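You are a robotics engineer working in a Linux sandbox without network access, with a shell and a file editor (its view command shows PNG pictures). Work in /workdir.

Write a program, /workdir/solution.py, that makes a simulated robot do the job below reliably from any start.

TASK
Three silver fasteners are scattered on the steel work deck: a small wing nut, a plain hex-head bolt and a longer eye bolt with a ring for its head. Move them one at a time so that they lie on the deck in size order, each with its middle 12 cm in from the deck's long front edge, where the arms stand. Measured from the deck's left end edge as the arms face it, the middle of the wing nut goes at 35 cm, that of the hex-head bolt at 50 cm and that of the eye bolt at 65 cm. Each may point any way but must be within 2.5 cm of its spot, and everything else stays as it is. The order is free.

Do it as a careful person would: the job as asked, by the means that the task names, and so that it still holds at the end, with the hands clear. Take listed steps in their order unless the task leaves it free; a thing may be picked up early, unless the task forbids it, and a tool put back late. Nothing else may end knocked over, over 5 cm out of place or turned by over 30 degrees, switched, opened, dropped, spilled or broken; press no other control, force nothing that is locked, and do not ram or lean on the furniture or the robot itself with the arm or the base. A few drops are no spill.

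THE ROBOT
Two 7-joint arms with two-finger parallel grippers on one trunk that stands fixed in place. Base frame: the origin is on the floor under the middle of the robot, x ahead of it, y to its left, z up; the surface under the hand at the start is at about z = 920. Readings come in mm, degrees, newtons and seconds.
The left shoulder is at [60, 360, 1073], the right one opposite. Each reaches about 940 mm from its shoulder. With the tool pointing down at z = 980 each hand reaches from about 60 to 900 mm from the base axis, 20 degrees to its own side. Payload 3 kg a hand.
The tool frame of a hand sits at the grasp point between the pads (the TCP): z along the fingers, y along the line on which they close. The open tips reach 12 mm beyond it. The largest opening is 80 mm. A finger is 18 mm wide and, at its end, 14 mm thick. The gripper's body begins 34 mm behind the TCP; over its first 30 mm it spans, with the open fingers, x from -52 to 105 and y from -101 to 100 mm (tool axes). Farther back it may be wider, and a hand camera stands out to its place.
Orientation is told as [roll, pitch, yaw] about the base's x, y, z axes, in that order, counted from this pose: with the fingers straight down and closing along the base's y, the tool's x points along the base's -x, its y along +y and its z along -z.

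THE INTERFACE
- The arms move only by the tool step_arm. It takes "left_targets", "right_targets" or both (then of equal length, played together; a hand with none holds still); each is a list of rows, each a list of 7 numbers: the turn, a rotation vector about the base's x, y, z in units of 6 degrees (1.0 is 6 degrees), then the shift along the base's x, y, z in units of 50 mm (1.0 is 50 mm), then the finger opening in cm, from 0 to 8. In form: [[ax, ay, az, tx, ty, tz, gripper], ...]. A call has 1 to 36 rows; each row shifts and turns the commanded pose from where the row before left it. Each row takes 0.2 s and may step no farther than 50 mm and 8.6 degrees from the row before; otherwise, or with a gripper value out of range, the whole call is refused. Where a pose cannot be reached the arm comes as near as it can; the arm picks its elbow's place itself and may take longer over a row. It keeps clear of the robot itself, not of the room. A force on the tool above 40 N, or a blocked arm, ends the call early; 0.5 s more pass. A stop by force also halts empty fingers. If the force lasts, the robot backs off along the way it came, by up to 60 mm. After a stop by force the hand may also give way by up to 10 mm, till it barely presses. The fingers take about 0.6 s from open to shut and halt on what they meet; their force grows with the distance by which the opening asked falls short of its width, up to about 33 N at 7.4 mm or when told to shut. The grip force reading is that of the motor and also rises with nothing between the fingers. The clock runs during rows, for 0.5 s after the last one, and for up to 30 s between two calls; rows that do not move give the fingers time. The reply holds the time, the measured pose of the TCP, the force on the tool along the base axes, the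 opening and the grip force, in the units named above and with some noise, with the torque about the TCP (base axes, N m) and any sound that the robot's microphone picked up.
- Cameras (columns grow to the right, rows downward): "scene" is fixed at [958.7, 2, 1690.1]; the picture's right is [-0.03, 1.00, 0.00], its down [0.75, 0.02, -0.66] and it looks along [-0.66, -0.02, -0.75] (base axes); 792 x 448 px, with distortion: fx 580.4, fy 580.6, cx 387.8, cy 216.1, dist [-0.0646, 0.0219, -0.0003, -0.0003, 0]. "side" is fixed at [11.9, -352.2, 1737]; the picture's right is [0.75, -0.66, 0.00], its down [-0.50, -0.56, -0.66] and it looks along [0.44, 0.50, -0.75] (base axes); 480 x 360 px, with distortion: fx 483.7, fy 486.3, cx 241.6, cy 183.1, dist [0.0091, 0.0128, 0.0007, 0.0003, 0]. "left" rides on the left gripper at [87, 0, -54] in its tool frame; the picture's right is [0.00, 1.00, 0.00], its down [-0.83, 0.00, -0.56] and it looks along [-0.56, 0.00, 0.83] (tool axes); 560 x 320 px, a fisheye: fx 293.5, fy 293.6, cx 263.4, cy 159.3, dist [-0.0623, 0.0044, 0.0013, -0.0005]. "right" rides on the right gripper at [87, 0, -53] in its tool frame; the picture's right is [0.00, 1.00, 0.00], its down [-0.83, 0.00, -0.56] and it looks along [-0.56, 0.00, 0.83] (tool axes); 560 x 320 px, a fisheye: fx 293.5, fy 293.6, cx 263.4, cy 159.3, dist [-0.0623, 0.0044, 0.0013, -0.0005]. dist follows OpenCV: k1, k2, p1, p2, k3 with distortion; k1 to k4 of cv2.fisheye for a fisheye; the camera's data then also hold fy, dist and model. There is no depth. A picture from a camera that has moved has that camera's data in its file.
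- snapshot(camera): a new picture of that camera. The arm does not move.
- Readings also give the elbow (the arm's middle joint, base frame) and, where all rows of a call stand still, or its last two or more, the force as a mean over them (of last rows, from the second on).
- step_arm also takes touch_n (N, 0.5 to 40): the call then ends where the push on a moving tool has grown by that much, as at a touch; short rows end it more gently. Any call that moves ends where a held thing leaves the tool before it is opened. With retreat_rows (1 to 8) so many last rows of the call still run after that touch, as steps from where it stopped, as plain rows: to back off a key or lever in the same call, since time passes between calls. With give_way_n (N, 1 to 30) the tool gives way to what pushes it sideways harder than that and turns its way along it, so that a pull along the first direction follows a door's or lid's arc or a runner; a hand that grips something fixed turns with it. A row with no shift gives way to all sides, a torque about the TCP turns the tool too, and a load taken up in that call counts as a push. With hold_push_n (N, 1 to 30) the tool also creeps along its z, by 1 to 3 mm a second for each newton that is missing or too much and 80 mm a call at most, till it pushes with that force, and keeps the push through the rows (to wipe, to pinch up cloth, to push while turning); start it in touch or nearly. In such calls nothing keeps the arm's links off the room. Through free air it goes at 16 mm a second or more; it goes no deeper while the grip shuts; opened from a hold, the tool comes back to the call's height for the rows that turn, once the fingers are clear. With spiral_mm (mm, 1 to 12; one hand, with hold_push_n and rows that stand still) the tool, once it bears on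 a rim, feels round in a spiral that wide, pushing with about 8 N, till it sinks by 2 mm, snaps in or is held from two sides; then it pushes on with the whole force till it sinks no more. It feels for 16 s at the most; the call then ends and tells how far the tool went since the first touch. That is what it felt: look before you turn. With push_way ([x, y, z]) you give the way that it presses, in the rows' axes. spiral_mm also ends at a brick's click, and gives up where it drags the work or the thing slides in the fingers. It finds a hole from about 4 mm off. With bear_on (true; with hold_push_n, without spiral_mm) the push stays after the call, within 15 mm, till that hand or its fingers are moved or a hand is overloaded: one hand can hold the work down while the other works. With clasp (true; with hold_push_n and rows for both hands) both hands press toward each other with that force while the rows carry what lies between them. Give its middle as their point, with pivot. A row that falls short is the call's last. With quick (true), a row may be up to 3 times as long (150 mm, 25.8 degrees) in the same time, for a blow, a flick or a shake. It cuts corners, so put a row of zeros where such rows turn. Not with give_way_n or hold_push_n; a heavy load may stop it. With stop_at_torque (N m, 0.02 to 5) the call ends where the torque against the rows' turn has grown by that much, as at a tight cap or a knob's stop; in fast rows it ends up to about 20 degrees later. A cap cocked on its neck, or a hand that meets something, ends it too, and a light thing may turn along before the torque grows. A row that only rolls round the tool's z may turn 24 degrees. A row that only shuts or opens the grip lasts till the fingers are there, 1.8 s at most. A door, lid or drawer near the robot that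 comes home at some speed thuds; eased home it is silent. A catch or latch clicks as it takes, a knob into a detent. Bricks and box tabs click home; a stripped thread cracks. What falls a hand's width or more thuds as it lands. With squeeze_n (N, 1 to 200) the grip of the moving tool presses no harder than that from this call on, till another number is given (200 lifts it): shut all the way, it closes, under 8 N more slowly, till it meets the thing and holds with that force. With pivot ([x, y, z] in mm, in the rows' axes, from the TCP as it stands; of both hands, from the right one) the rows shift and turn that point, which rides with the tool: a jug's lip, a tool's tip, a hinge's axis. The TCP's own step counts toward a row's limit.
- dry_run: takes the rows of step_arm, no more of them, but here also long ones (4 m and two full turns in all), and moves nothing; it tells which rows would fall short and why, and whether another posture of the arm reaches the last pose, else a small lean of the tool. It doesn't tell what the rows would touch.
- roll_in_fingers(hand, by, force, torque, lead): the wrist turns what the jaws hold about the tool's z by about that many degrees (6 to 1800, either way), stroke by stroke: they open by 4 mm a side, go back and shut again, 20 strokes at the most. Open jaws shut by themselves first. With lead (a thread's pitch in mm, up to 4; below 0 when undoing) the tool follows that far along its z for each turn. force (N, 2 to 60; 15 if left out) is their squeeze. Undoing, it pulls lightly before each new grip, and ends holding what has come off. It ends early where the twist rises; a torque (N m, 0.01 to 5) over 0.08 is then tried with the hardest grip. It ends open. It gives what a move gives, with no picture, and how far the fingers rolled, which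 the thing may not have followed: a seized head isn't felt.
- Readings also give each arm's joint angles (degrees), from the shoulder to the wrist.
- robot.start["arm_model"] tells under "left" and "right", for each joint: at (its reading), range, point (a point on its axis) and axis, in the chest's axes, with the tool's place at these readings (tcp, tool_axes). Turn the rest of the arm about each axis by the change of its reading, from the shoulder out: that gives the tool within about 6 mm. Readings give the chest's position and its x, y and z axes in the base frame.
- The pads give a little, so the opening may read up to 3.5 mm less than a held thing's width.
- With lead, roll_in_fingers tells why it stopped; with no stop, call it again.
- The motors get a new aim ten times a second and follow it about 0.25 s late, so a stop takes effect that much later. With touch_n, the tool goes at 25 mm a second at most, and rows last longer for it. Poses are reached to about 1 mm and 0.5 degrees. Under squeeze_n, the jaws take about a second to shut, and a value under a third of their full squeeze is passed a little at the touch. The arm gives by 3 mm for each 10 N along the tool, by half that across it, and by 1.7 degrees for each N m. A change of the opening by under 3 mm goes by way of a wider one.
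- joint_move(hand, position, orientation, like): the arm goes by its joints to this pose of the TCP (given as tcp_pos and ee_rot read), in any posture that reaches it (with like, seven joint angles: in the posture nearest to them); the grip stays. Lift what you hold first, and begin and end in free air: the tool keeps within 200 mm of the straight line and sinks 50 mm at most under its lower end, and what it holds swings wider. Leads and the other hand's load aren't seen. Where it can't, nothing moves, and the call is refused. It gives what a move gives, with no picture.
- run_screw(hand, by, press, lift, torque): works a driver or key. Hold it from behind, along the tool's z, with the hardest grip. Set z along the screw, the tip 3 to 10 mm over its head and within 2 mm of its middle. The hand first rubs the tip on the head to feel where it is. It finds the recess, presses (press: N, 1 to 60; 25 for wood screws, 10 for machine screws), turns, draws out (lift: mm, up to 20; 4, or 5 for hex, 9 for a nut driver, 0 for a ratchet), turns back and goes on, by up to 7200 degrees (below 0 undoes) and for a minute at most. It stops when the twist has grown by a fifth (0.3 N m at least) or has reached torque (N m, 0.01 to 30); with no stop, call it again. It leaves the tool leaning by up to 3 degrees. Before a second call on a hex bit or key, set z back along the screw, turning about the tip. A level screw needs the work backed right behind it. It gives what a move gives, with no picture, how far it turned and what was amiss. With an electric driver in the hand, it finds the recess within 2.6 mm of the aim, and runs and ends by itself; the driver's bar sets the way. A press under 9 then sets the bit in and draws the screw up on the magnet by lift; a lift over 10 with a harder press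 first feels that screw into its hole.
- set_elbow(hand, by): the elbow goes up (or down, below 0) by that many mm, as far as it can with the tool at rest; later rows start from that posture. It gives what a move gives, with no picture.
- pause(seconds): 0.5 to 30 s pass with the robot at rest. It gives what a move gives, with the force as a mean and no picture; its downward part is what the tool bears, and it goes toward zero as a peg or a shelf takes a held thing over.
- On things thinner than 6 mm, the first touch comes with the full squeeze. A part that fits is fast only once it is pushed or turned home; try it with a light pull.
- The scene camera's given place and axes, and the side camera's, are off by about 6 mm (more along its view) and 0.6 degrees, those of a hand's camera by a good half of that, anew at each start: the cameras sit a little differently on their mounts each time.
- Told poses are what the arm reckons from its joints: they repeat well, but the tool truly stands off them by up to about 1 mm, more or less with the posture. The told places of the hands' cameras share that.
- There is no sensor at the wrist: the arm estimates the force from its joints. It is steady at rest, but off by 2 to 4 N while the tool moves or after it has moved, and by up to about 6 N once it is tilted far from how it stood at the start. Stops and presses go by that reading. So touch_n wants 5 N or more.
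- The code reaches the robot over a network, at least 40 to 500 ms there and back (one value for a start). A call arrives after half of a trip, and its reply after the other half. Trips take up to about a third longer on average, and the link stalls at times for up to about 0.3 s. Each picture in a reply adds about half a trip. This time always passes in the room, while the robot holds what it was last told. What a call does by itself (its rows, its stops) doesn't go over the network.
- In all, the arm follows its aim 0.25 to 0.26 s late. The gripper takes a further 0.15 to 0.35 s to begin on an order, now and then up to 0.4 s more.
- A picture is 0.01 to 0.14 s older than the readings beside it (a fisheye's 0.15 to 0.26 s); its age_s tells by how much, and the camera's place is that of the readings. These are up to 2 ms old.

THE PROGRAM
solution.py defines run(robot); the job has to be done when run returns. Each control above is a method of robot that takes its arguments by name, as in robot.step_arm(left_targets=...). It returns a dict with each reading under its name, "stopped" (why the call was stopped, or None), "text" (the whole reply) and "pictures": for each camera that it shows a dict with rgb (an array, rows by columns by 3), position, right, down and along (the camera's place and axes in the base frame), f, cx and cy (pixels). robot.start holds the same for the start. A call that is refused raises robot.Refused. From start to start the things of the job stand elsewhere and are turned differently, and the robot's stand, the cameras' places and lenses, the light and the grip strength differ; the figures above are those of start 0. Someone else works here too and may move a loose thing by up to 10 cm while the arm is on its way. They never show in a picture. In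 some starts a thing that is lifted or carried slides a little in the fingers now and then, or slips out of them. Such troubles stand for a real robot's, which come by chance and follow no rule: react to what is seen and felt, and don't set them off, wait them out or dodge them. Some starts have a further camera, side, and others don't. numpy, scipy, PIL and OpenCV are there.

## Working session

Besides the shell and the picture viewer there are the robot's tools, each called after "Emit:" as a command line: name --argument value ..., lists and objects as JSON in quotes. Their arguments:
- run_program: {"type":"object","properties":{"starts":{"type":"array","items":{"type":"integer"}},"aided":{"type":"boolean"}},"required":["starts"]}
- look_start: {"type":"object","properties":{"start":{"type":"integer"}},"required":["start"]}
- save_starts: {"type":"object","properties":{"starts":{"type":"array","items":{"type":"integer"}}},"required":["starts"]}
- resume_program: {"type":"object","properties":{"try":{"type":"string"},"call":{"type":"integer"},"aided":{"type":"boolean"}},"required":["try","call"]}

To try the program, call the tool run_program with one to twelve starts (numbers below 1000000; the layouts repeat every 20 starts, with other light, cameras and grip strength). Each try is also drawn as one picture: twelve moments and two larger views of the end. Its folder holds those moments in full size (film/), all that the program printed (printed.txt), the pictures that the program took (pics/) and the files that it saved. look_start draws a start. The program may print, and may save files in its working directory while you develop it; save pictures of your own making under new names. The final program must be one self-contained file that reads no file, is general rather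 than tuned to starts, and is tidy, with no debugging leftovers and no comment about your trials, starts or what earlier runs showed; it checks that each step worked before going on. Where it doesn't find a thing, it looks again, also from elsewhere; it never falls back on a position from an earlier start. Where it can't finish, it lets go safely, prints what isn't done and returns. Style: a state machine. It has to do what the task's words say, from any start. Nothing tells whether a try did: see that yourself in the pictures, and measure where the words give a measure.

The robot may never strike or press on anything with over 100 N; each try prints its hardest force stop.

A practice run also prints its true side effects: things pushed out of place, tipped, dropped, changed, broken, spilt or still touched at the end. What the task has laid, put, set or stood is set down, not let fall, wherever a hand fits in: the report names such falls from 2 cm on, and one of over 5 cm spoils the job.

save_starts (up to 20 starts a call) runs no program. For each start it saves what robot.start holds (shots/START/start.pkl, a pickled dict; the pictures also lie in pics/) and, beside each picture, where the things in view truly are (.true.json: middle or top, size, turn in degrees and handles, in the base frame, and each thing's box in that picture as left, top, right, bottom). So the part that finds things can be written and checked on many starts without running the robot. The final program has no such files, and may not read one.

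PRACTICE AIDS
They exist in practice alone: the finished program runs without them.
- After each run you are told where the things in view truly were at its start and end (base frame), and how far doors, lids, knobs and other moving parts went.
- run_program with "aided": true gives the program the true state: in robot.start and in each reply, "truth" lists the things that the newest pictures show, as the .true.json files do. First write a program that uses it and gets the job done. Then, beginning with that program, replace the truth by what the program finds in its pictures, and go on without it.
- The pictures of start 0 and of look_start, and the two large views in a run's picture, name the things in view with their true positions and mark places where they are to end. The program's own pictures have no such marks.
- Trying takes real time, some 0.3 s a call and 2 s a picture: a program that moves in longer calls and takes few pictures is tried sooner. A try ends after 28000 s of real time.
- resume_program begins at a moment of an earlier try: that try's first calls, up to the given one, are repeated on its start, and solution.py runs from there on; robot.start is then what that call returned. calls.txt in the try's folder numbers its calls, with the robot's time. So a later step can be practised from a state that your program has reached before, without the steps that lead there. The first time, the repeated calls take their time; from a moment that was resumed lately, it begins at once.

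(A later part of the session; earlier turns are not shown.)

```bash
cd /workdir && md5sum solution.py && wc -l solution.py && ls runs | tail -15 && ls runs/009_start42 && cat runs/009_start42/printed.txt && echo ---- && cat runs/009_start38/printed.txt
```

```text
dde98070c0d2b853a6675a5dea4edc42  solution.py
829 solution.py
008_start17
008_start3
008_start5
009_start36
009_start37
009_start38
009_start39
009_start40
009_start41
009_start42
009_start43
009_start44
009_start45
009_start46
009_start47
calls.txt
film
film.png
pics
printed.txt
solution.py
The wing nut slipped out of the fingers.
Done: the wing nut lies 121 mm from the front edge and 349 mm from the left edge.
Done: the hex bolt lies 121 mm from the front edge and 499 mm from the left edge.
Done: the eye bolt lies 122 mm from the front edge and 654 mm from the left edge.
----
The wing nut slipped out of the fingers.
The eye bolt slipped out of the fingers.
The hex bolt slipped out of the fingers.
The eye bolt slipped out of the fingers.
The eye bolt slipped out of the fingers.
Done: the wing nut lies 117 mm from the front edge and 350 mm from the left edge.
Done: the hex bolt lies 117 mm from the front edge and 500 mm from the left edge.
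Done: the eye bolt lies 125 mm from the front edge and 651 mm from the left edge.
```

View /workdir/runs/009_start42/film.png

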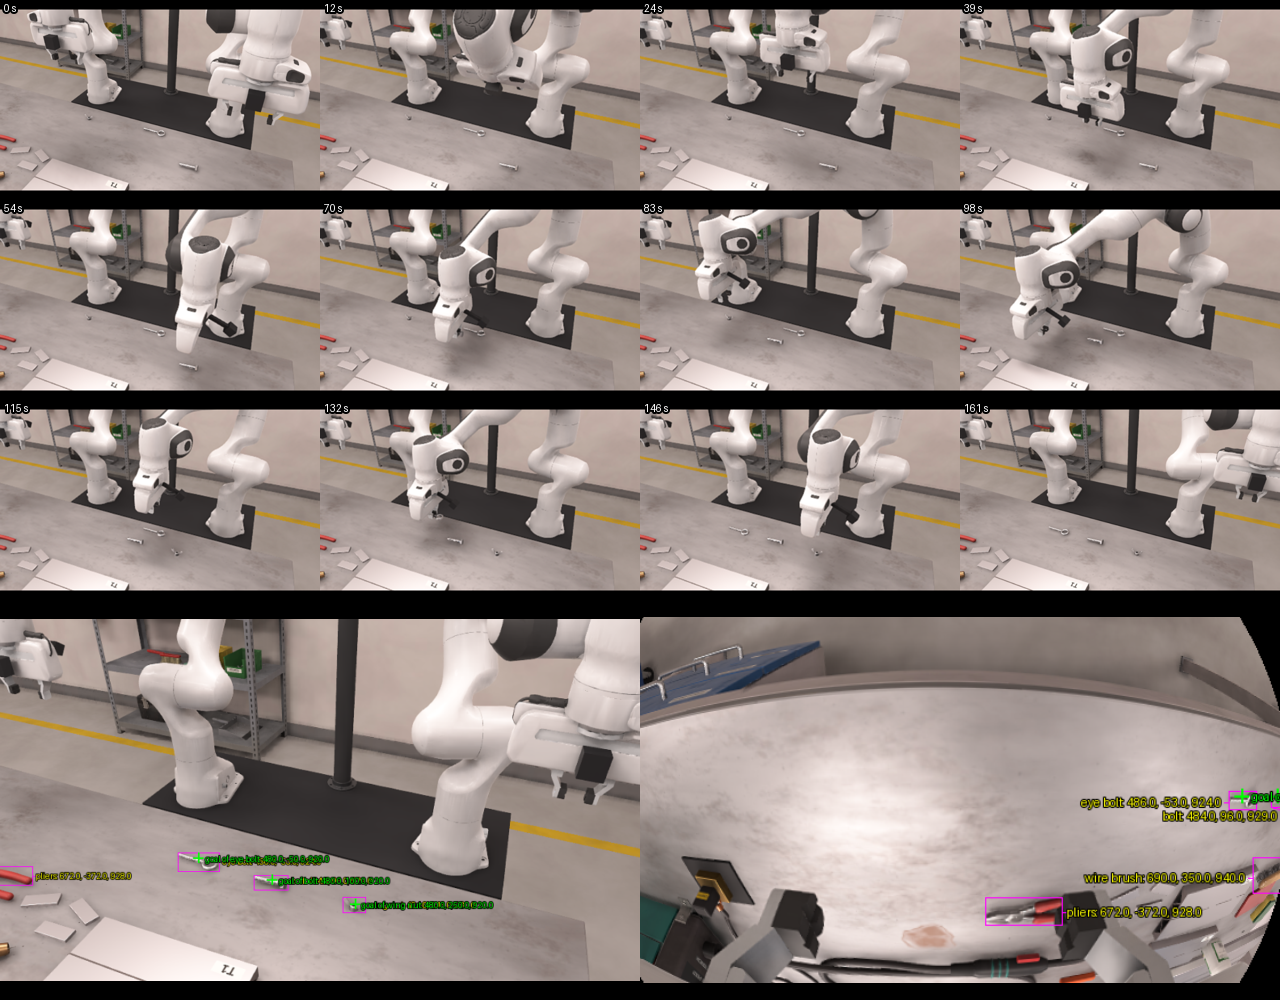

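```bash
cd /workdir && wc -l runs/009_start42/calls.txt && cut -c1-200 runs/009_start42/calls.txt | sed -n 1,140p
```

```text
85 runs/009_start42/calls.txt
1 1.8 s step_arm
2 3.9 s step_arm
3 4.1 s snapshot
4 6.0 s step_arm
5 6.2 s snapshot
6 8.9 s step_arm
7 11.5 s step_arm
8 11.7 s snapshot
9 13.6 s step_arm
10 13.8 s snapshot
11 16.5 s step_arm
12 16.7 s snapshot
13 18.6 s step_arm
14 18.9 s snapshot
15 20.6 s step_arm
16 20.8 s snapshot
17 23.6 s step_arm
18 23.7 s snapshot
19 28.2 s step_arm
20 31.4 s step_arm
21 31.6 s snapshot
22 35.6 s step_arm
23 38.9 s step_arm
24 46.8 s step_arm
25 48.5 s step_arm
26 49.4 s step_arm
27 51.1 s step_arm
28 54.4 s step_arm
29 54.6 s snapshot
30 56.5 s step_arm
31 56.7 s snapshot
32 58.5 s step_arm
33 63.8 s step_arm
34 64.7 s step_arm
35 66.0 s step_arm
36 67.5 s step_arm
37 70.2 s step_arm
38 74.9 s step_arm
39 75.8 s step_arm
40 77.0 s step_arm
41 78.7 s step_arm
42 79.8 s step_arm
43 80.0 s snapshot
44 83.1 s step_arm
45 83.3 s snapshot
46 85.3 s step_arm
47 85.5 s snapshot
48 87.3 s step_arm
49 92.7 s step_arm
50 93.5 s step_arm
51 94.8 s step_arm
52 96.3 s step_arm
53 98.2 s step_arm
54 101.3 s step_arm
55 103.0 s step_arm
56 104.4 s step_arm
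57 105.9 s step_arm
58 109.5 s step_arm
59 109.6 s snapshot
60 114.7 s step_arm
61 114.9 s snapshot
62 116.9 s step_arm
63 117.1 s snapshot
64 119.5 s step_arm
65 124.8 s step_arm
66 125.7 s step_arm
67 127.0 s step_arm
68 128.4 s step_arm
69 129.7 s step_arm
70 131.8 s step_arm
71 133.3 s step_arm
72 138.1 s step_arm
73 138.9 s step_arm
74 140.2 s step_arm
75 141.9 s step_arm
76 143.0 s step_arm
77 143.2 s snapshot
78 146.5 s step_arm
79 146.7 s snapshot
80 148.7 s step_arm
81 148.9 s snapshot
82 153.1 s step_arm
83 156.6 s step_arm
84 156.7 s snapshot
85 161.4 s step_arm
```

Emit:
run_program --starts '[48,49,50,51,52,53,54,55]'

```text
start 48: the program ran to its end; ended at 252 s after 135 calls; force stops 0; side effects: none; picture: runs/010_start48/film.png
truly, at the start (base frame, mm): wing nut middle [527.0, -313.0, 930.0], turned -90.0 degrees; steel deck top [770.0, -200.0, 920.0], turned -90.0 degrees; bolt middle [657.0, 84.0, 929.0], turned -90.0 degrees; eye bolt middle [640.0, -46.0, 924.0], turned -90.0 degrees; wire brush middle [740.0, 300.0, 940.0], turned -82.0 degrees; aluminium offcut middle [725.0, -285.0, 923.0], turned -60.0 degrees; pliers middle [722.0, -422.0, 928.0], turned -85.0 degrees; aluminium offcut middle [715.0, -200.0, 923.0], turned -110.0 degrees; aluminium offcut middle [765.0, -210.0, 923.0], turned -85.0 degrees; gas nozzle middle [841.0, -261.0, 932.0], turned -132.0 degrees; scouring pad middle [860.0, 290.0, 925.0], turned -78.0 degrees; aluminium test panel middle [790.0, -10.0, 931.0], turned -87.0 degrees; torch trigger middle [863.0, -419.0, 935.0], slid to -0.0 (shut 0.0, open 5.0); welding torch middle [854.0, -396.0, 933.0], turned -132.0 degrees
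truly, at the end (base frame, mm): wing nut middle [540.0, 200.0, 930.0], turned -76.0 degrees; steel deck top [770.0, -200.0, 920.0], turned -90.0 degrees; bolt middle [540.0, 52.0, 929.0], turned -92.0 degrees; eye bolt middle [540.0, -95.0, 924.0], turned -90.0 degrees; pliers middle [722.0, -422.0, 928.0], turned -85.0 degrees
truly, parts that move: torch trigger slides from 0 (shut) to 5 (open) mm: -0 at the start, -0 to -0 on the way, -0 at the end
The wing nut slipped out of the fingers.
The wing nut slipped out of the fingers.
The wing nut slipped out of the fingers.
Done: the wing nut lies 123 mm from the front edge and 350 mm from the left edge.
Done: the hex bolt lies 123 mm from the front edge and 499 mm from the left edge.
Done: the eye bolt lies 124 mm from the front edge and 650 mm from the left edge.

start 49: the program ran to its end; ended at 193 s after 105 calls; force stops 0; side effects: none; picture: runs/010_start49/film.png
truly, at the start (base frame, mm): wing nut middle [479.0, -126.0, 930.0], turned -90.0 degrees; steel deck top [770.0, -250.0, 920.0], turned -90.0 degrees; bolt middle [557.0, 248.0, 929.0], turned -90.0 degrees; eye bolt middle [672.0, 84.0, 924.0], turned -90.0 degrees; aluminium offcut middle [715.0, -250.0, 923.0], turned -110.0 degrees; aluminium offcut middle [765.0, -260.0, 923.0], turned -85.0 degrees; aluminium offcut middle [725.0, -335.0, 923.0], turned -60.0 degrees; wire brush middle [740.0, 250.0, 940.0], turned -82.0 degrees; aluminium test panel middle [790.0, -60.0, 931.0], turned -87.0 degrees; gas nozzle middle [841.0, -312.0, 932.0], turned -132.0 degrees; pliers middle [722.0, -472.0, 928.0], turned -85.0 degrees; torch trigger middle [863.0, -469.0, 935.0], slid to -0.0 (shut 0.0, open 5.0)
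truly, at the end (base frame, mm): wing nut middle [534.0, 141.0, 930.0], turned -90.0 degrees; steel deck top [770.0, -250.0, 920.0], turned -90.0 degrees; bolt middle [534.0, 3.0, 929.0], turned -92.0 degrees; eye bolt middle [534.0, -155.0, 924.0], turned -90.0 degrees; pliers middle [722.0, -472.0, 928.0], turned -85.0 degrees
truly, parts that move: torch trigger slides from 0 (shut) to 5 (open) mm: -0 at the start, -0 to -0 on the way, -0 at the end
Done: the wing nut lies 119 mm from the front edge and 352 mm from the left edge.
Done: the hex bolt lies 121 mm from the front edge and 490 mm from the left edge.
Done: the eye bolt lies 122 mm from the front edge and 658 mm from the left edge.

start 50: the program ran to its end; ended at 194 s after 99 calls; force stops 0; side effects: none; picture: runs/010_start50/film.png
truly, at the start (base frame, mm): wing nut middle [411.0, -75.0, 930.0], turned -90.0 degrees; steel deck top [720.0, -150.0, 920.0], turned -90.0 degrees; bolt middle [417.0, 212.0, 929.0], turned -90.0 degrees; eye bolt middle [603.0, 103.0, 924.0], turned -90.0 degrees; aluminium offcut middle [665.0, -150.0, 923.0], turned -110.0 degrees; aluminium offcut middle [675.0, -235.0, 923.0], turned -60.0 degrees; aluminium offcut middle [715.0, -160.0, 923.0], turned -85.0 degrees; gas nozzle middle [791.0, -211.0, 932.0], turned -132.0 degrees; pliers middle [672.0, -372.0, 928.0], turned -85.0 degrees; wire brush middle [690.0, 350.0, 940.0], turned -82.0 degrees; aluminium test panel middle [740.0, 40.0, 931.0], turned -87.0 degrees; torch trigger middle [813.0, -369.0, 935.0], slid to -0.0 (shut 0.0, open 5.0); welding torch middle [804.0, -346.0, 933.0], turned -132.0 degrees; scouring pad middle [810.0, 340.0, 925.0], turned -78.0 degrees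; nozzle reamer middle [964.0, -184.0, 929.0], turned -86.0 degrees; sponge middle [880.0, 460.0, 936.0]
truly, at the end (base frame, mm): wing nut middle [487.0, 248.0, 930.0], turned -92.0 degrees; steel deck top [720.0, -150.0, 920.0], turned -90.0 degrees; bolt middle [486.0, 98.0, 929.0], turned -91.0 degrees; eye bolt middle [488.0, -55.0, 924.0], turned -90.0 degrees; pliers middle [672.0, -372.0, 928.0], turned -85.0 degrees; wire brush middle [690.0, 350.0, 940.0], turned -82.0 degrees
truly, parts that move: torch trigger slides from 0 (shut) to 5 (open) mm: -0 at the start, -0 to -0 on the way, -0 at the end
The wing nut slipped out of the fingers.
The eye bolt slipped out of the fingers.
The wing nut slipped out of the fingers.
Done: the wing nut lies 117 mm from the front edge and 350 mm from the left edge.
Done: the hex bolt lies 117 mm from the front edge and 501 mm from the left edge.
Done: the eye bolt lies 121 mm from the front edge and 653 mm from the left edge.

start 51: the program ran to its end; ended at 190 s after 87 calls; force stops 0; side effects: none; picture: runs/010_start51/film.png
truly, at the start (base frame, mm): wing nut middle [568.0, -237.0, 930.0], turned -90.0 degrees; steel deck top [770.0, -200.0, 920.0], turned -90.0 degrees; bolt middle [611.0, 94.0, 929.0], turned -90.0 degrees; eye bolt middle [660.0, -68.0, 924.0], turned -90.0 degrees; wire brush middle [740.0, 300.0, 940.0], turned -82.0 degrees; scouring pad middle [860.0, 290.0, 925.0], turned -78.0 degrees; aluminium offcut middle [715.0, -200.0, 923.0], turned -110.0 degrees; aluminium offcut middle [725.0, -285.0, 923.0], turned -60.0 degrees; pliers middle [722.0, -422.0, 928.0], turned -85.0 degrees; aluminium offcut middle [765.0, -210.0, 923.0], turned -85.0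 degrees; aluminium test panel middle [790.0, -10.0, 931.0], turned -87.0 degrees
truly, at the end (base frame, mm): wing nut middle [538.0, 193.0, 930.0], turned -88.0 degrees; steel deck top [770.0, -200.0, 920.0], turned -90.0 degrees; bolt middle [537.0, 44.0, 929.0], turned -91.0 degrees; eye bolt middle [536.0, -108.0, 924.0], turned -90.0 degrees; pliers middle [722.0, -422.0, 928.0], turned -85.0 degrees
truly, parts that move: torch trigger slides from 0 (shut) to 5 (open) mm: -0 at the start, -0 to -0 on the way, -0 at the end
Done: the wing nut lies 115 mm from the front edge and 351 mm from the left edge.
Done: the hex bolt lies 115 mm from the front edge and 501 mm from the left edge.
Done: the eye bolt lies 123 mm from the front edge and 652 mm from the left edge.

start 52: the program ran to its end; ended at 168 s after 90 calls; force stops 0; side effects: none; picture: runs/010_start52/film.png
truly, at the start (base frame, mm): wing nut middle [478.0, -234.0, 930.0], turned -90.0 degrees; steel deck top [720.0, -200.0, 920.0], turned -90.0 degrees; bolt middle [525.0, 231.0, 929.0], turned -90.0 degrees; eye bolt middle [519.0, -44.0, 924.0], turned -90.0 degrees; wire brush middle [690.0, 300.0, 940.0], turned -82.0 degrees; aluminium offcut middle [665.0, -200.0, 923.0], turned -110.0 degrees; aluminium offcut middle [715.0, -210.0, 923.0], turned -85.0 degrees; aluminium offcut middle [675.0, -285.0, 923.0], turned -60.0 degrees; aluminium test panel middle [740.0, -10.0, 931.0], turned -87.0 degrees; scouring pad middle [810.0, 290.0, 925.0], turned -78.0 degrees; gas nozzle middle [791.0, -262.0, 932.0], turned -132.0 degrees; pliers middle [672.0, -422.0, 928.0], turned -85.0 degrees
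truly, at the end (base frame, mm): wing nut middle [493.0, 195.0, 930.0], turned -89.0 degrees; steel deck top [720.0, -200.0, 920.0], turned -90.0 degrees; bolt middle [491.0, 50.0, 929.0], turned -91.0 degrees; eye bolt middle [490.0, -103.0, 924.0], turned -90.0 degrees; pliers middle [672.0, -422.0, 928.0], turned -85.0 degrees; aluminium offcut middle [675.0, -285.0, 923.0], turned -60.0 degrees
truly, parts that move: torch trigger slides from 0 (shut) to 5 (open) mm: -0 at the start, -0 to -0 on the way, -0 at the end
Done: the wing nut lies 122 mm from the front edge and 356 mm from the left edge.
Done: the hex bolt lies 122 mm from the front edge and 501 mm from the left edge.
Done: the eye bolt lies 121 mm from the front edge and 651 mm from the left edge.

start 53: the program ran to its end; ended at 166 s after 87 calls; force stops 0; side effects: none; picture: runs/010_start53/film.png
truly, at the start (base frame, mm): wing nut middle [475.0, -171.0, 930.0], turned -90.0 degrees; steel deck top [720.0, -150.0, 920.0], turned -90.0 degrees; bolt middle [395.0, 150.0, 929.0], turned -90.0 degrees; eye bolt middle [404.0, 27.0, 924.0], turned -90.0 degrees; aluminium offcut middle [665.0, -150.0, 923.0], turned -110.0 degrees; aluminium offcut middle [675.0, -235.0, 923.0], turned -60.0 degrees; wire brush middle [690.0, 350.0, 940.0], turned -82.0 degrees; aluminium offcut middle [715.0, -160.0, 923.0], turned -85.0 degrees; gas nozzle middle [791.0, -212.0, 932.0], turned -132.0 degrees; pliers middle [672.0, -372.0, 928.0], turned -85.0 degrees; aluminium test panel middle [740.0, 40.0, 931.0], turned -87.0 degrees; scouring pad middle [810.0, 340.0, 925.0], turned -78.0 degrees; torch trigger middle [813.0, -369.0, 935.0], slid to -0.0 (shut 0.0,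 open 5.0); welding torch middle [804.0, -347.0, 933.0], turned -132.0 degrees
truly, at the end (base frame, mm): wing nut middle [487.0, 237.0, 930.0], turned -92.0 degrees; steel deck top [720.0, -150.0, 920.0], turned -90.0 degrees; bolt middle [486.0, 89.0, 929.0], turned -91.0 degrees; eye bolt middle [485.0, -50.0, 924.0], turned -90.0 degrees; pliers middle [672.0, -372.0, 928.0], turned -85.0 degrees; wire brush middle [690.0, 350.0, 940.0], turned -82.0 degrees
truly, parts that move: torch trigger slides from 0 (shut) to 5 (open) mm: -0 at the start, -0 to -0 on the way, -0 at the end
Done: the wing nut lies 119 mm from the front edge and 352 mm from the left edge.
Done: the hex bolt lies 119 mm from the front edge and 502 mm from the left edge.
Done: the eye bolt lies 121 mm from the front edge and 648 mm from the left edge.

start 54: the program ran to its end; ended at 237 s after 121 calls; force stops 0; side effects: none; picture: runs/010_start54/film.png
truly, at the start (base frame, mm): wing nut middle [412.0, -191.0, 930.0], turned -90.0 degrees; steel deck top [720.0, -200.0, 920.0], turned -90.0 degrees; bolt middle [528.0, 218.0, 929.0], turned -90.0 degrees; eye bolt middle [612.0, -36.0, 924.0], turned -90.0 degrees; aluminium offcut middle [665.0, -200.0, 923.0], turned -110.0 degrees; wire brush middle [690.0, 300.0, 940.0], turned -82.0 degrees; aluminium offcut middle [675.0, -285.0, 923.0], turned -60.0 degrees; aluminium offcut middle [715.0, -210.0, 923.0], turned -85.0 degrees; pliers middle [672.0, -422.0, 928.0], turned -85.0 degrees; scouring pad middle [810.0, 290.0, 925.0], turned -78.0 degrees; gas nozzle middle [791.0, -262.0, 932.0], turned -132.0 degrees; aluminium test panel middle [740.0, -10.0, 931.0], turned -87.0 degrees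; sponge middle [880.0, 410.0, 936.0]; spray bottle trigger middle [988.0, 185.0, 1145.0], turned to -0.0 degrees (shut 0.0, open 20.0); torch trigger middle [813.0, -419.0, 935.0], slid to -0.0 (shut 0.0, open 5.0); spray bottle middle [1000.0, 220.0, 1055.0], turned 70.0 degrees
truly, at the end (base frame, mm): wing nut middle [485.0, 202.0, 925.0], turned -114.0 degrees; steel deck top [720.0, -200.0, 920.0], turned -90.0 degrees; bolt middle [488.0, 53.0, 929.0], turned -91.0 degrees; eye bolt middle [488.0, -96.0, 924.0], turned -90.0 degrees; pliers middle [672.0, -422.0, 928.0], turned -85.0 degrees; aluminium offcut middle [675.0, -285.0, 923.0], turned -60.0 degrees
truly, parts that move: spray bottle trigger turns from 0 (shut) to 20 (open) degrees: -0 at the start, -0 to -0 on the way, -0 at the end; torch trigger slides from 0 (shut) to 5 (open) mm: -0 at the start, -0 to -0 on the way, -0 at the end
The wing nut slipped out of the fingers.
The wing nut slipped out of the fingers.
Done: the wing nut lies 114 mm from the front edge and 352 mm from the left edge.
Done: the hex bolt lies 120 mm from the front edge and 500 mm from the left edge.
Done: the eye bolt lies 122 mm from the front edge and 648 mm from the left edge.

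start 55: the program ran to its end; ended at 169 s after 85 calls; force stops 0; side effects: none; picture: runs/010_start55/film.png
truly, at the start (base frame, mm): wing nut middle [375.0, -223.0, 930.0], turned -90.0 degrees; steel deck top [670.0, -200.0, 920.0], turned -90.0 degrees; bolt middle [361.0, 131.0, 929.0], turned -90.0 degrees; eye bolt middle [507.0, -46.0, 924.0], turned -90.0 degrees; wire brush middle [640.0, 300.0, 940.0], turned -82.0 degrees; scouring pad middle [760.0, 290.0, 925.0], turned -78.0 degrees; aluminium offcut middle [615.0, -200.0, 923.0], turned -110.0 degrees; aluminium offcut middle [665.0, -210.0, 923.0], turned -85.0 degrees; aluminium offcut middle [625.0, -285.0, 923.0], turned -60.0 degrees; aluminium test panel middle [690.0, -10.0, 931.0], turned -87.0 degrees; gas nozzle middle [741.0, -262.0, 932.0], turned -132.0 degrees; sponge middle [830.0, 410.0, 936.0]; pliers middle [622.0, -422.0, 928.0], turned -85.0 degrees; spray bottle trigger middle [938.0, 185.0, 1145.0], turned to -0.0 degrees (shut 0.0, open 20.0); spray bottle middle [950.0, 220.0, 1055.0], turned 70.0 degrees; torch trigger middle [763.0, -419.0, 935.0], slid to -0.0 (shut 0.0, open 5.0)
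truly, at the end (base frame, mm): wing nut middle [441.0, 197.0, 930.0], turned -90.0 degrees; steel deck top [670.0, -200.0, 920.0], turned -90.0 degrees; bolt middle [442.0, 48.0, 929.0], turned -91.0 degrees; eye bolt middle [442.0, -102.0, 924.0], turned -90.0 degrees; pliers middle [622.0, -422.0, 928.0], turned -85.0 degrees; aluminium offcut middle [625.0, -285.0, 923.0], turned -60.0 degrees; wire brush middle [640.0, 300.0, 940.0], turned -82.0 degrees
truly, parts that move: spray bottle trigger turns from 0 (shut) to 20 (open) degrees: -0 at the start, -0 to -0 on the way, -0 at the end; torch trigger slides from 0 (shut) to 5 (open) mm: -0 at the start, -0 to -0 on the way, -0 at the end
Done: the wing nut lies 118 mm from the front edge and 351 mm from the left edge.
Done: the hex bolt lies 120 mm from the front edge and 501 mm from the left edge.
Done: the eye bolt lies 125 mm from the front edge and 650 mm from the left edge.
```

```bash
cd /workdir && python3 - <<'E'
import numpy as np
R={48:((770,-200),(540,200),(540,52),(540,-95)),
49:((770,-250),(534,141),(534,3),(534,-155)),
50:((720,-150),(487,248),(486,98),(488,-55)),
51:((770,-200),(538,193),(537,44),(536,-108)),
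52:((720,-200),(493,195),(491,50),(490,-103)),
53:((720,-150),(487,237),(486,89),(485,-50)),
54:((720,-200),(485,202),(488,53),(488,-96)),
55:((670,-200),(441,197),(442,48),(442,-102))}
for s,(d,*p) in R.items():
    g=[(d[0]-350+120,d[1]+750-k) for k in (350,500,650)]
    print(s,[round(float(np.hypot(a[0]-b[0],a[1]-b[1])),1) for a,b in zip(p,g)],
      'vs marks',[round(float(np.hypot(a[0]-b[0]+10,a[1]-b[1])),1) for a,b in zip(p,g)])
E
echo; for d in runs/009_start* runs/010_start*; do echo "$d slips=$(grep -c slipped $d/printed.txt) done=$(grep -c '^Done' $d/printed.txt) same=$(cmp -s $d/solution.py solution.py && echo y || echo n)"; done; cat runs/009_start*/printed.txt runs/010_start*/printed.txt | grep -c slipped; cat runs/009_start*/printed.txt runs/010_start*/printed.txt | grep -v -e slipped -e '^Done'
```

```text
48 [0.0, 2.0, 5.0] vs marks [10.0, 10.2, 11.2]
49 [10.8, 6.7, 7.8] vs marks [9.8, 5.0, 6.4]
50 [3.6, 4.5, 5.4] vs marks [7.3, 6.3, 9.4]
51 [7.3, 6.7, 8.9] vs marks [10.6, 9.2, 10.0]
52 [5.8, 1.0, 3.0] vs marks [13.9, 11.0, 10.4]
53 [13.3, 11.7, 5.0] vs marks [14.8, 12.5, 5.0]
54 [5.4, 3.6, 4.5] vs marks [5.4, 8.5, 8.9]
55 [3.2, 2.8, 2.8] vs marks [11.4, 12.2, 12.2]

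runs/009_start36 slips=1 done=3 same=y
runs/009_start37 slips=1 done=3 same=y
runs/009_start38 slips=5 done=3 same=y
runs/009_start39 slips=0 done=3 same=y
runs/009_start40 slips=0 done=3 same=y
runs/009_start41 slips=0 done=3 same=y
runs/009_start42 slips=1 done=3 same=y
runs/009_start43 slips=0 done=3 same=y
runs/009_start44 slips=1 done=3 same=y
runs/009_start45 slips=1 done=3 same=y
runs/009_start46 slips=0 done=3 same=y
runs/009_start47 slips=0 done=3 same=y
runs/010_start48 slips=3 done=3 same=y
runs/010_start49 slips=0 done=3 same=y
runs/010_start50 slips=3 done=3 same=y
runs/010_start51 slips=0 done=3 same=y
runs/010_start52 slips=0 done=3 same=y
runs/010_start53 slips=0 done=3 same=y
runs/010_start54 slips=2 done=3 same=y
runs/010_start55 slips=0 done=3 same=y
18
```

View /workdir/runs/010_start54/film.png

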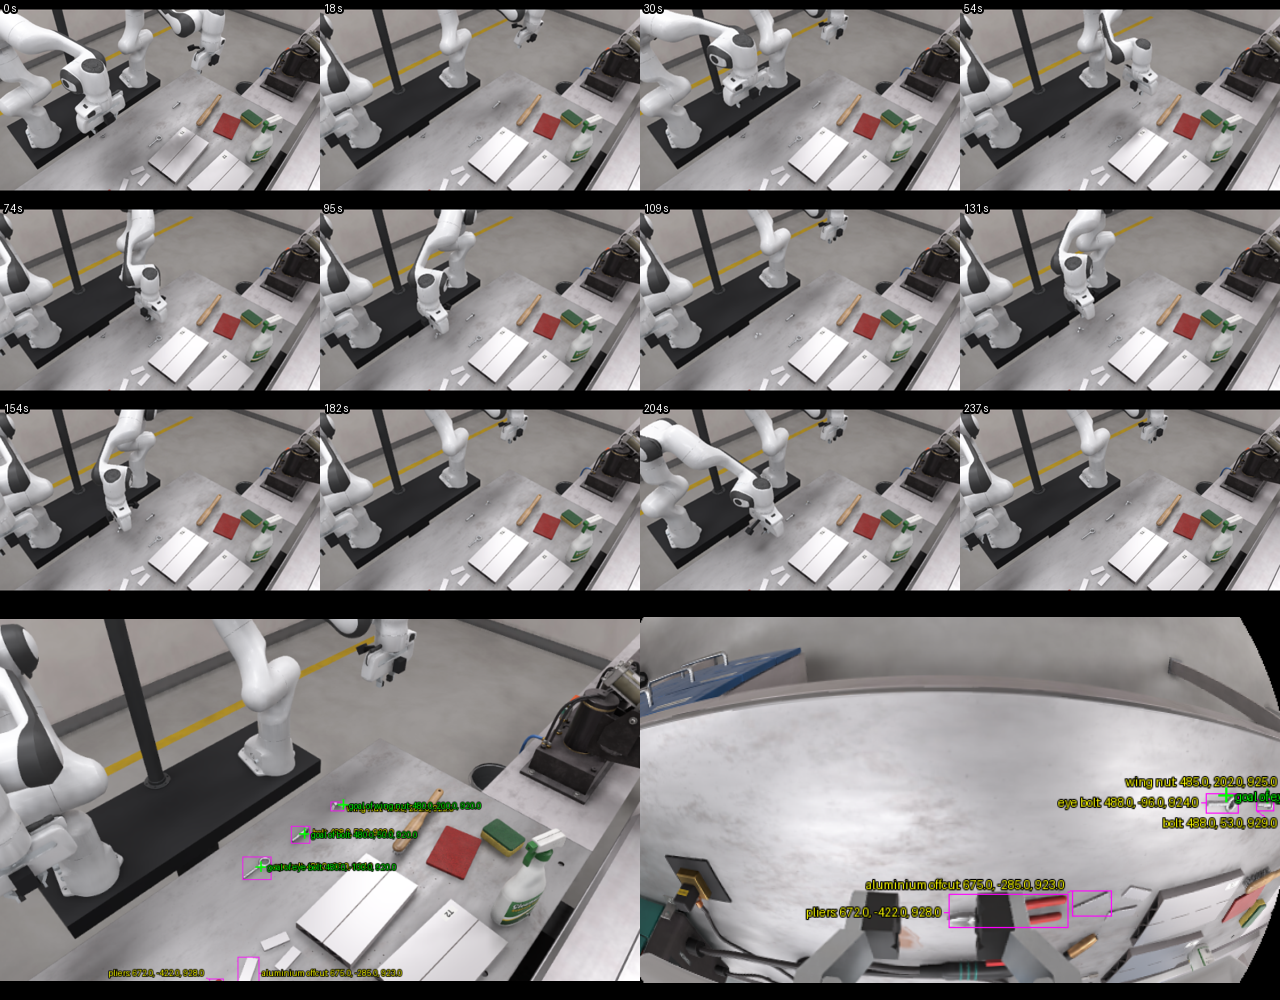

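```bash
cd /workdir && sed -n 1,400p solution.py
```

```text
"""Lay a wing nut, a hex-head bolt and an eye bolt on their spots along the deck's front edge.

The hand cameras find the deck's edges and the fasteners; a state machine moves the
fasteners one at a time and checks each step by sight or by touch.
Lengths are in mm and angles in degrees, in the robot's base frame unless said otherwise.
"""
import math
from collections import Counter
from dataclasses import dataclass
from enum import Enum, auto

import cv2
import numpy as np
from scipy.ndimage import maximum_filter, uniform_filter1d
from scipy.spatial.transform import Rotation


def heading(yaw):
    return np.array([math.cos(math.radians(yaw)), math.sin(math.radians(yaw))])


def distance(a, b):
    return float(np.linalg.norm(np.subtract(a, b)))


# ---------------------------------------------------------------- the fasteners
# A shape is a list of solids, a solid a list of convex patches (points, shade) painted in
# that order. Its long axis is x.

def circle(centre, radius, axis, sides=16):
    """Points of a circle round the x, y or z axis (0, 1 or 2)."""
    turn = np.arange(sides) * 2 * np.pi / sides
    points = np.tile(np.array(centre, float), (sides, 1))
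    points[:, (axis + 1) % 3] += radius * np.cos(turn)
    points[:, (axis + 2) % 3] += radius * np.sin(turn)
    return points


def rod(start, end, radius, height=0.0, sides=8):
    return np.vstack([circle((x, 0, height), radius, 0, sides) for x in (start, end)])


def wing_nut(upright):
    outline = [(5.5, 5), (16, 12), (18.5, 16.5), (16, 19), (13, 17.5), (5.5, 9)]
    wings = [[(np.array([(side * x, y, z) for x, z in outline for y in (-1.1, 1.1)]), 0.7)]
             for side in (-1, 1)]
    top = circle((0, 0, 9), 6, 2)
    hub = [(np.vstack([circle((0, 0, 0), 7, 2), top]), 0.6 if upright else 1.3)]
    if upright:
        hub += [(top, 1.5), (circle((0, 0, 9), 3.9, 2), 0.4)]
    return [hub] + wings


def hex_bolt():
    head = rod(22.5, 28, 9.6, sides=6)
    return [[(rod(-28, 22.5, 4.3), 0.7), (rod(-28, 22.5, 2, 1.8), 1.3)],
            [(head, 0.8), (head[head[:, 2] > 8], 1.3)]]


def eye_bolt():
    patches = []
    for radius, height, shade in ((3.8, 0, 0.6), (1.7, 2, 1.5)):
        section = circle((11.5, 0, height), radius, 1, 8)
        ring = [Rotation.from_euler("z", turn, degrees=True).apply(section) + (27.2, 0, 0)
                for turn in range(0, 361, 20)]
        patches.append((rod(-42.5, 14, radius, height), shade))
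        patches += [(np.vstack(pair), shade) for pair in zip(ring, ring[1:])]
    return [patches]


def resting(shape, roll=0.0, pitch=0.0):
    """The shape tipped by these angles and lying on z = 0 with its middle over the origin."""
    tip = Rotation.from_euler("xy", [roll, pitch], degrees=True)
    every = tip.apply(np.vstack([points for solid in shape for points, _ in solid]))
    origin = np.append((every.min(0) + every.max(0))[:2] / 2, every[:, 2].min())
    return [[(tip.apply(points) - origin, shade) for points, shade in solid] for solid in shape]


@dataclass(frozen=True)
class Kind:
    station: float      # its spot's distance from the deck's left edge
    length: float
    breadth: float
    holds: tuple        # where it may be gripped, from its middle toward its head; the best first
    held: tuple         # the finger openings that are read when it is held there
    opening: float      # the finger opening that clears it
    shapes: tuple       # the ways in which it can lie


KINDS = {
    "wing nut": Kind(350, 38, 15, (0,), (5, 21), 34,
                     (resting(wing_nut(True)), *(resting(wing_nut(False), roll) for roll in (90, 114)))),
    "hex bolt": Kind(500, 58, 20, (2, 2, -10), (6, 12), 28,
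                     (resting(hex_bolt(), pitch=-2),)),
    "eye bolt": Kind(650, 85, 32, (-4, -4, -18), (4, 10), 26,
                     (resting(eye_bolt()),)),
}
SPOT_DEPTH = 120.0


@dataclass
class Sighting:
    name: str
    xy: np.ndarray
    yaw: float
    score: float

    def axis(self):
        """Points along its length."""
        half = KINDS[self.name].length / 2
        return self.xy + np.linspace(-half, half, 15)[:, None] * heading(self.yaw)

    def gap(self, xy):
        """The distance of places from its outline, roughly."""
        to_axis = np.linalg.norm(np.asarray(xy)[..., None, :] - self.axis(), axis=-1).min(-1)
        return to_axis - KINDS[self.name].breadth / 2


def distinct(sightings):
    """The sightings, likeliest first, without those that lie on a likelier one."""
    kept = []
    for sighting in sorted(sightings, key=lambda s: -s.score):
        if all(better.gap(sighting.xy) > 0 for better in kept):
            kept.append(sighting)
    return kept


# ---------------------------------------------------------------- seeing

@dataclass
class Deck:
    """The deck's frame: depth runs in from the front edge, station along it from the left edge."""
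    corner: np.ndarray
    yaw: float

    BEVEL = 3.0     # the flat top, whose outline is seen, ends this far inside the edge

    def axes(self):
        return np.array([heading(self.yaw), heading(self.yaw - 90)])

    def point(self, depth, station):
        return self.corner + np.stack(np.broadcast_arrays(depth, station), -1) @ self.axes()

    def measure(self, xy):
        return (xy - self.corner) @ self.axes().T

    def holds(self, xy):
        return self.measure(xy).min(-1) > self.BEVEL + 10


def square(centre, half, cell):
    steps = np.arange(-half, half + 1) * cell
    return centre + np.dstack(np.meshgrid(steps, steps, indexing="ij"))


def disc(radius):
    return cv2.getStructuringElement(cv2.MORPH_ELLIPSE, (2 * radius + 1, 2 * radius + 1))


def fine_detail(grey, cell):
    """A log-brightness map without grain and without soft shadows and stains."""
    return (cv2.GaussianBlur(grey, (0, 0), max(0.8 / cell, 0.6))
            - cv2.GaussianBlur(grey, (0, 0), max(2.0 / cell, 1.3)))


def edge_field(grey, cell):
    """Edge directions as doubled angles, so that light and dark edges count alike."""
    detail = fine_detail(grey, cell)
    gx = cv2.Sobel(detail, cv2.CV_32F, 0, 1, scale=1 / (8 * cell))
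    gy = cv2.Sobel(detail, cv2.CV_32F, 1, 0, scale=1 / (8 * cell))
    norm = gx * gx + gy * gy + View.FAINT_EDGE ** 2
    field = np.dstack([(gx * gx - gy * gy) / norm, 2 * gx * gy / norm])
    return cv2.GaussianBlur(field, (0, 0), 0.8 / cell)


def likeness(product, model_energy, picture_energy):
    return product / np.sqrt(model_energy * (np.maximum(picture_energy, 0) + 0.05 * model_energy))


class View:
    """A hand camera's picture, read as a map of the deck's plane."""

    FAINT_EDGE = 0.016      # change of log brightness per mm
    MID_HEIGHT = 6.0        # fasteners are mapped at this height over the deck
    MARGIN = 6.0            # the bare deck round a shape that counts in a match
    COARSE, FINE = 1.5, 0.75
    WIDEST_RAY = 0.95       # radians from the camera's axis
    FINGER_SLOPE = 0.24     # rays that point farther down the picture may meet the fingers

    def __init__(self, picture, height):
        self.picture = picture
        self.height = height
        self.eye = np.array(picture["position"], float)
        self.axes = np.array([picture["right"], picture["down"], picture["along"]], float)
        rgb = np.ascontiguousarray(picture["rgb"]).astype(np.float32) + 10
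        self.grey = np.log(cv2.cvtColor(rgb, cv2.COLOR_RGB2GRAY))
        cast = np.log(cv2.GaussianBlur(rgb, (0, 0), 1))
        cast -= cast.mean(2, keepdims=True)
        self.colourful = np.linalg.norm(cast - np.median(cast, (0, 1)), axis=2)

    def sample(self, image, xy, lift=0.0):
        """An image's values at a grid of places, and which of these the camera sees."""
        lens = self.picture
        ray = (np.dstack([xy, np.full(xy.shape[:2], self.height + lift)]) - self.eye) @ self.axes.T
        off_axis = np.hypot(ray[..., 0], ray[..., 1]) + 1e-9
        angle = np.arctan2(off_axis, ray[..., 2])
        scale = angle * np.polyval([*lens["dist"][3::-1], 1], angle ** 2) / off_axis
        u = (lens["cx"] + lens["f"] * ray[..., 0] * scale).astype(np.float32)
        v = (lens["cy"] + lens["fy"] * ray[..., 1] * scale).astype(np.float32)
        rows, columns = image.shape
        seen = ((u > 2) & (u < columns - 3) & (v > 2) & (v < rows - 3)
                & (angle < self.WIDEST_RAY) & (ray[..., 1] < self.FINGER_SLOPE * ray[..., 2]))
        return cv2.remap(image, u, v, cv2.INTER_CUBIC, borderMode=cv2.BORDER_REPLICATE), seen

    def lines(self, xy, cell):
        """For each row of a grid: the share of it that lies on an edge, and the mean step across it.

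        Both are NaN for rows of which little is seen.
        """
        grey, seen = self.sample(self.grey, xy)
        count = np.where(seen.sum(1) >= 25, seen.sum(1), np.nan)
        slope = np.abs(uniform_filter1d(np.gradient(fine_detail(grey, cell), axis=0), 9, axis=1))
        noise = 4 * np.median(slope[seen]) + 1e-4 if seen.any() else 1.0
        return (slope ** 2 / (slope ** 2 + noise ** 2) * seen).sum(1) / count, (slope * seen).sum(1) / count

    def field(self, deck, xy, cell):
        grey, seen = self.sample(self.grey, xy, self.MID_HEIGHT)
        return edge_field(grey, cell) * (seen & deck.holds(xy))[..., None].astype(np.float32)

    def template(self, shape, xy, yaw, cell):
        """The edge field that a shape would show, its outline with a margin, and its first cell."""
        turn = np.array([heading(yaw), heading(yaw + 90)])
        foot = xy - self.eye[:2]
        above = self.eye[2] - self.height
        eye = np.append(turn @ -foot, above)
        far_first = sorted(shape, key=lambda solid: -distance(solid[0][0].mean(0), eye))
        patches = [((foot + points[:, :2] @ turn) * (above - self.MID_HEIGHT) / (above - points[:, 2:])
                    - foot, shade) for solid in far_first for points, shade in solid]
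        every = np.vstack([points for points, _ in patches])
        first = np.floor((every.min(0) - self.MARGIN) / cell).astype(int)
        size = np.ceil((every.max(0) + self.MARGIN) / cell).astype(int) - first + 1
        drawn = np.full(size, 128, np.uint8)
        for points, shade in patches:
            corners = np.round((points / cell - first)[:, ::-1] * 16).astype(np.int32)
            cv2.fillConvexPoly(drawn, cv2.convexHull(corners), int(128 * shade), cv2.LINE_AA, 4)
        outline = cv2.dilate((drawn != 128).astype(np.float32), disc(int(self.MARGIN / cell)))
        return edge_field(np.log(drawn.astype(np.float32)), cell), outline, first

    def match(self, deck, shape, xy, reach, yaws, cell):
        """The best (likeness, place, yaw) of a shape within reach of xy."""
        shifts, half = int(reach / cell), int((reach + 75) / cell)
        field = self.field(deck, square(xy, half, cell), cell)
        energy = (field ** 2).sum(2)
        best = (0.0, xy, 0.0)
        for yaw in yaws:
            model, outline, first = self.template(shape, xy, yaw, cell)
            low, high = half - shifts + first, half + shifts + first + outline.shape
            if low.min() < 0 or high.max() > len(field):
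                continue
            window = np.s_[low[0]:high[0], low[1]:high[1]]
            score = likeness(cv2.matchTemplate(field[window], model, cv2.TM_CCORR), (model ** 2).sum(),
                             cv2.matchTemplate(energy[window], outline, cv2.TM_CCORR))
            at = np.unravel_index(score.argmax(), score.shape)
            if score[at] > best[0]:
                best = (float(score[at]), xy + (np.array(at) - shifts) * cell, float(yaw))
        return best

    def judge(self, deck, shape, xy, yaw):
        """How surely a shape lies there: it fits all along, lies free and in full view and has no colour."""
        model, outline, first = self.template(shape, xy, yaw, self.FINE)
        rim = 16
        model, outline = np.pad(model, ((rim, rim), (rim, rim), (0, 0))), np.pad(outline, rim)
        offsets = (np.dstack(np.indices(outline.shape)) + first - rim) * self.FINE
        field = self.field(deck, xy + offsets, self.FINE)
        terms = np.array([model * field, model ** 2, field ** 2]).sum(3)
        inside = outline > 0
        along = offsets @ heading(yaw)
        third = np.digitize(along, np.linspace(along[inside].min(), along[inside].max(), 4)[1:3])
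        whole = likeness(*terms[:, inside].sum(1))
        weakest = min(likeness(*terms[:, inside & (third == k)].sum(1)) for k in range(3))
        around = cv2.dilate(outline, disc(rim)) > 0
        free = max((terms[2][inside].sum() / (terms[2][around].sum() + 1e-9)) ** 2, 0.7)
        colourful, seen = self.sample(self.colourful, xy + offsets, self.MID_HEIGHT)
        grey = np.interp(np.average(colourful, weights=terms[1]), (0.15, 0.3), (1, 0))
        return float(math.sqrt(max(whole, 0) * max(weakest, 0) * seen[around].mean()) * free * grey)

    def busy_places(self, deck, xy, reach):
        """Places within reach of xy where there are sharp edges."""
        grid = square(xy, int((reach + 30) / self.COARSE), self.COARSE)
        energy = cv2.GaussianBlur((self.field(deck, grid, self.COARSE) ** 2).sum(2), (0, 0), 6)
        peaks = (energy == maximum_filter(energy, 27)) & (energy > 0.012)
        return [place for place in grid[peaks] if distance(place, xy) < reach + 25]

    def fasteners(self, deck, xy, reach):
        """What looks like a fastener within reach of xy, the likeliest first."""
        found = []
        for seed in self.busy_places(deck, xy, reach):
            for name, kind in KINDS.items():
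                for shape in kind.shapes:
                    score, rough, axis = self.match(deck, shape, seed, kind.length / 2,
                                                    range(0, 360, 10), self.COARSE)
                    if score < 0.3:
                        continue
                    for way in (axis, axis + 180):
                        _, place, yaw = self.match(deck, shape, rough, 12, way + np.arange(-8, 9, 2), self.FINE)
                        found.append(Sighting(name, place, yaw, self.judge(deck, shape, place, yaw)))
        return distinct(found)


def innermost_edge(views, xy, cell):
    """The first row of a grid, counted from inside the deck, that is an edge in every view of it.

    Only an edge in the deck's plane stays on its row from one view to the next.
    """
    share, step = np.moveaxis([view.lines(xy, cell) for view in views], 1, 0)
    seen = ~np.isnan(share)
    least = np.where(seen, maximum_filter(np.nan_to_num(share), (1, 9)), 1).min(0) * (seen.sum(0) >= 2)
    rows = np.flatnonzero(least > max(0.35, 0.65 * least.max()))
    if not len(rows):
        return None
    near = slice(rows[0], rows[0] + 14)
    covering = seen[:, near].all(1)
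    return rows[0] + np.median(step[covering, near].argmax(1)) if covering.any() else None


def find_front_edge(views):
    """A frame on the deck's front edge, with its origin ahead of the robot, or None."""
    cell = 1.5
    depths, stations = np.arange(650, 150, -cell)[:, None], np.arange(-400, 400, 4.0)

    def grid(yaw):
        return Deck(np.zeros(2), yaw).point(depths, stations)

    def sharpness(yaw):
        return sum(np.nan_to_num(view.lines(grid(yaw), cell)[0]).max() for view in views)

    yaw = max(np.arange(-14, 14.1, 1.0), key=sharpness)
    yaw = max(yaw + np.arange(-0.8, 0.9, 0.2), key=sharpness)
    row = innermost_edge(views, grid(yaw), cell)
    return None if row is None else Deck(heading(yaw) * (depths[0, 0] - row * cell - Deck.BEVEL), yaw)


def find_left_edge(views, front):
    """The frame on the front edge moved along it to the deck's left corner, or None."""
    cell = 1.5
    stations = np.arange(-150, -1000, -cell)[:, None]
    row = innermost_edge(views, front.point(np.arange(20, 260, 4.0), stations), cell)
    return None if row is None else Deck(front.point(0, stations[0, 0] - row * cell - Deck.BEVEL), front.yaw)


# ---------------------------------------------------------------- moving

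class Stuck(Exception):
    """A hand did not get where it was sent."""


class Hand:
    """One arm with its gripper and its camera."""

    TIP = 12.4              # the fingertips reach this far beyond the TCP
    EASY_REACH = 760.0      # from the shoulder, seen from above
    MOST_ROWS = 36

    def __init__(self, robot, readings, side):
        self.robot, self.readings, self.side = robot, readings, side
        outward = 1 if side == "left" else -1
        self.shoulder = np.array([60.0, 360.0 * outward])
        self.rest = np.array([380.0, 520.0 * outward, 1150.0])
        self.easy_yaw = -60.0 * outward
        self.first_posture = readings[f"{side}_joint angles"]
        self.opening = 80.0

    @property
    def position(self):
        return np.array(self.readings[f"{self.side}_tcp_pos"], float)

    @property
    def angles(self):
        return np.array(self.readings[f"{self.side}_ee_rot"], float)

    @property
    def width(self):
        return self.readings[f"{self.side}_gripper_width"]

    @property
    def loaded(self):
        return self.opening == 0 and self.width > 3

    def stretch(self, *places):
        return max(distance(xy, self.shoulder) for xy in places)

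    def yaw_along(self, axis):
        """The yaw that sets the pads along an axis, well inside the wrist's range."""
        middle = self.easy_yaw + np.clip(self.angles[2] - self.easy_yaw, -12, 12)
        return middle + (axis - middle + 90) % 180 - 90

    def play(self, steps, **options):
        """Play steps (three turns, three shifts); tells whether the robot stopped them."""
        rows = [[*(step[:3] / 6).tolist(), *(step[3:] / 50).tolist(), self.opening / 10] for step in steps]
        for first in range(0, len(rows), self.MOST_ROWS):
```

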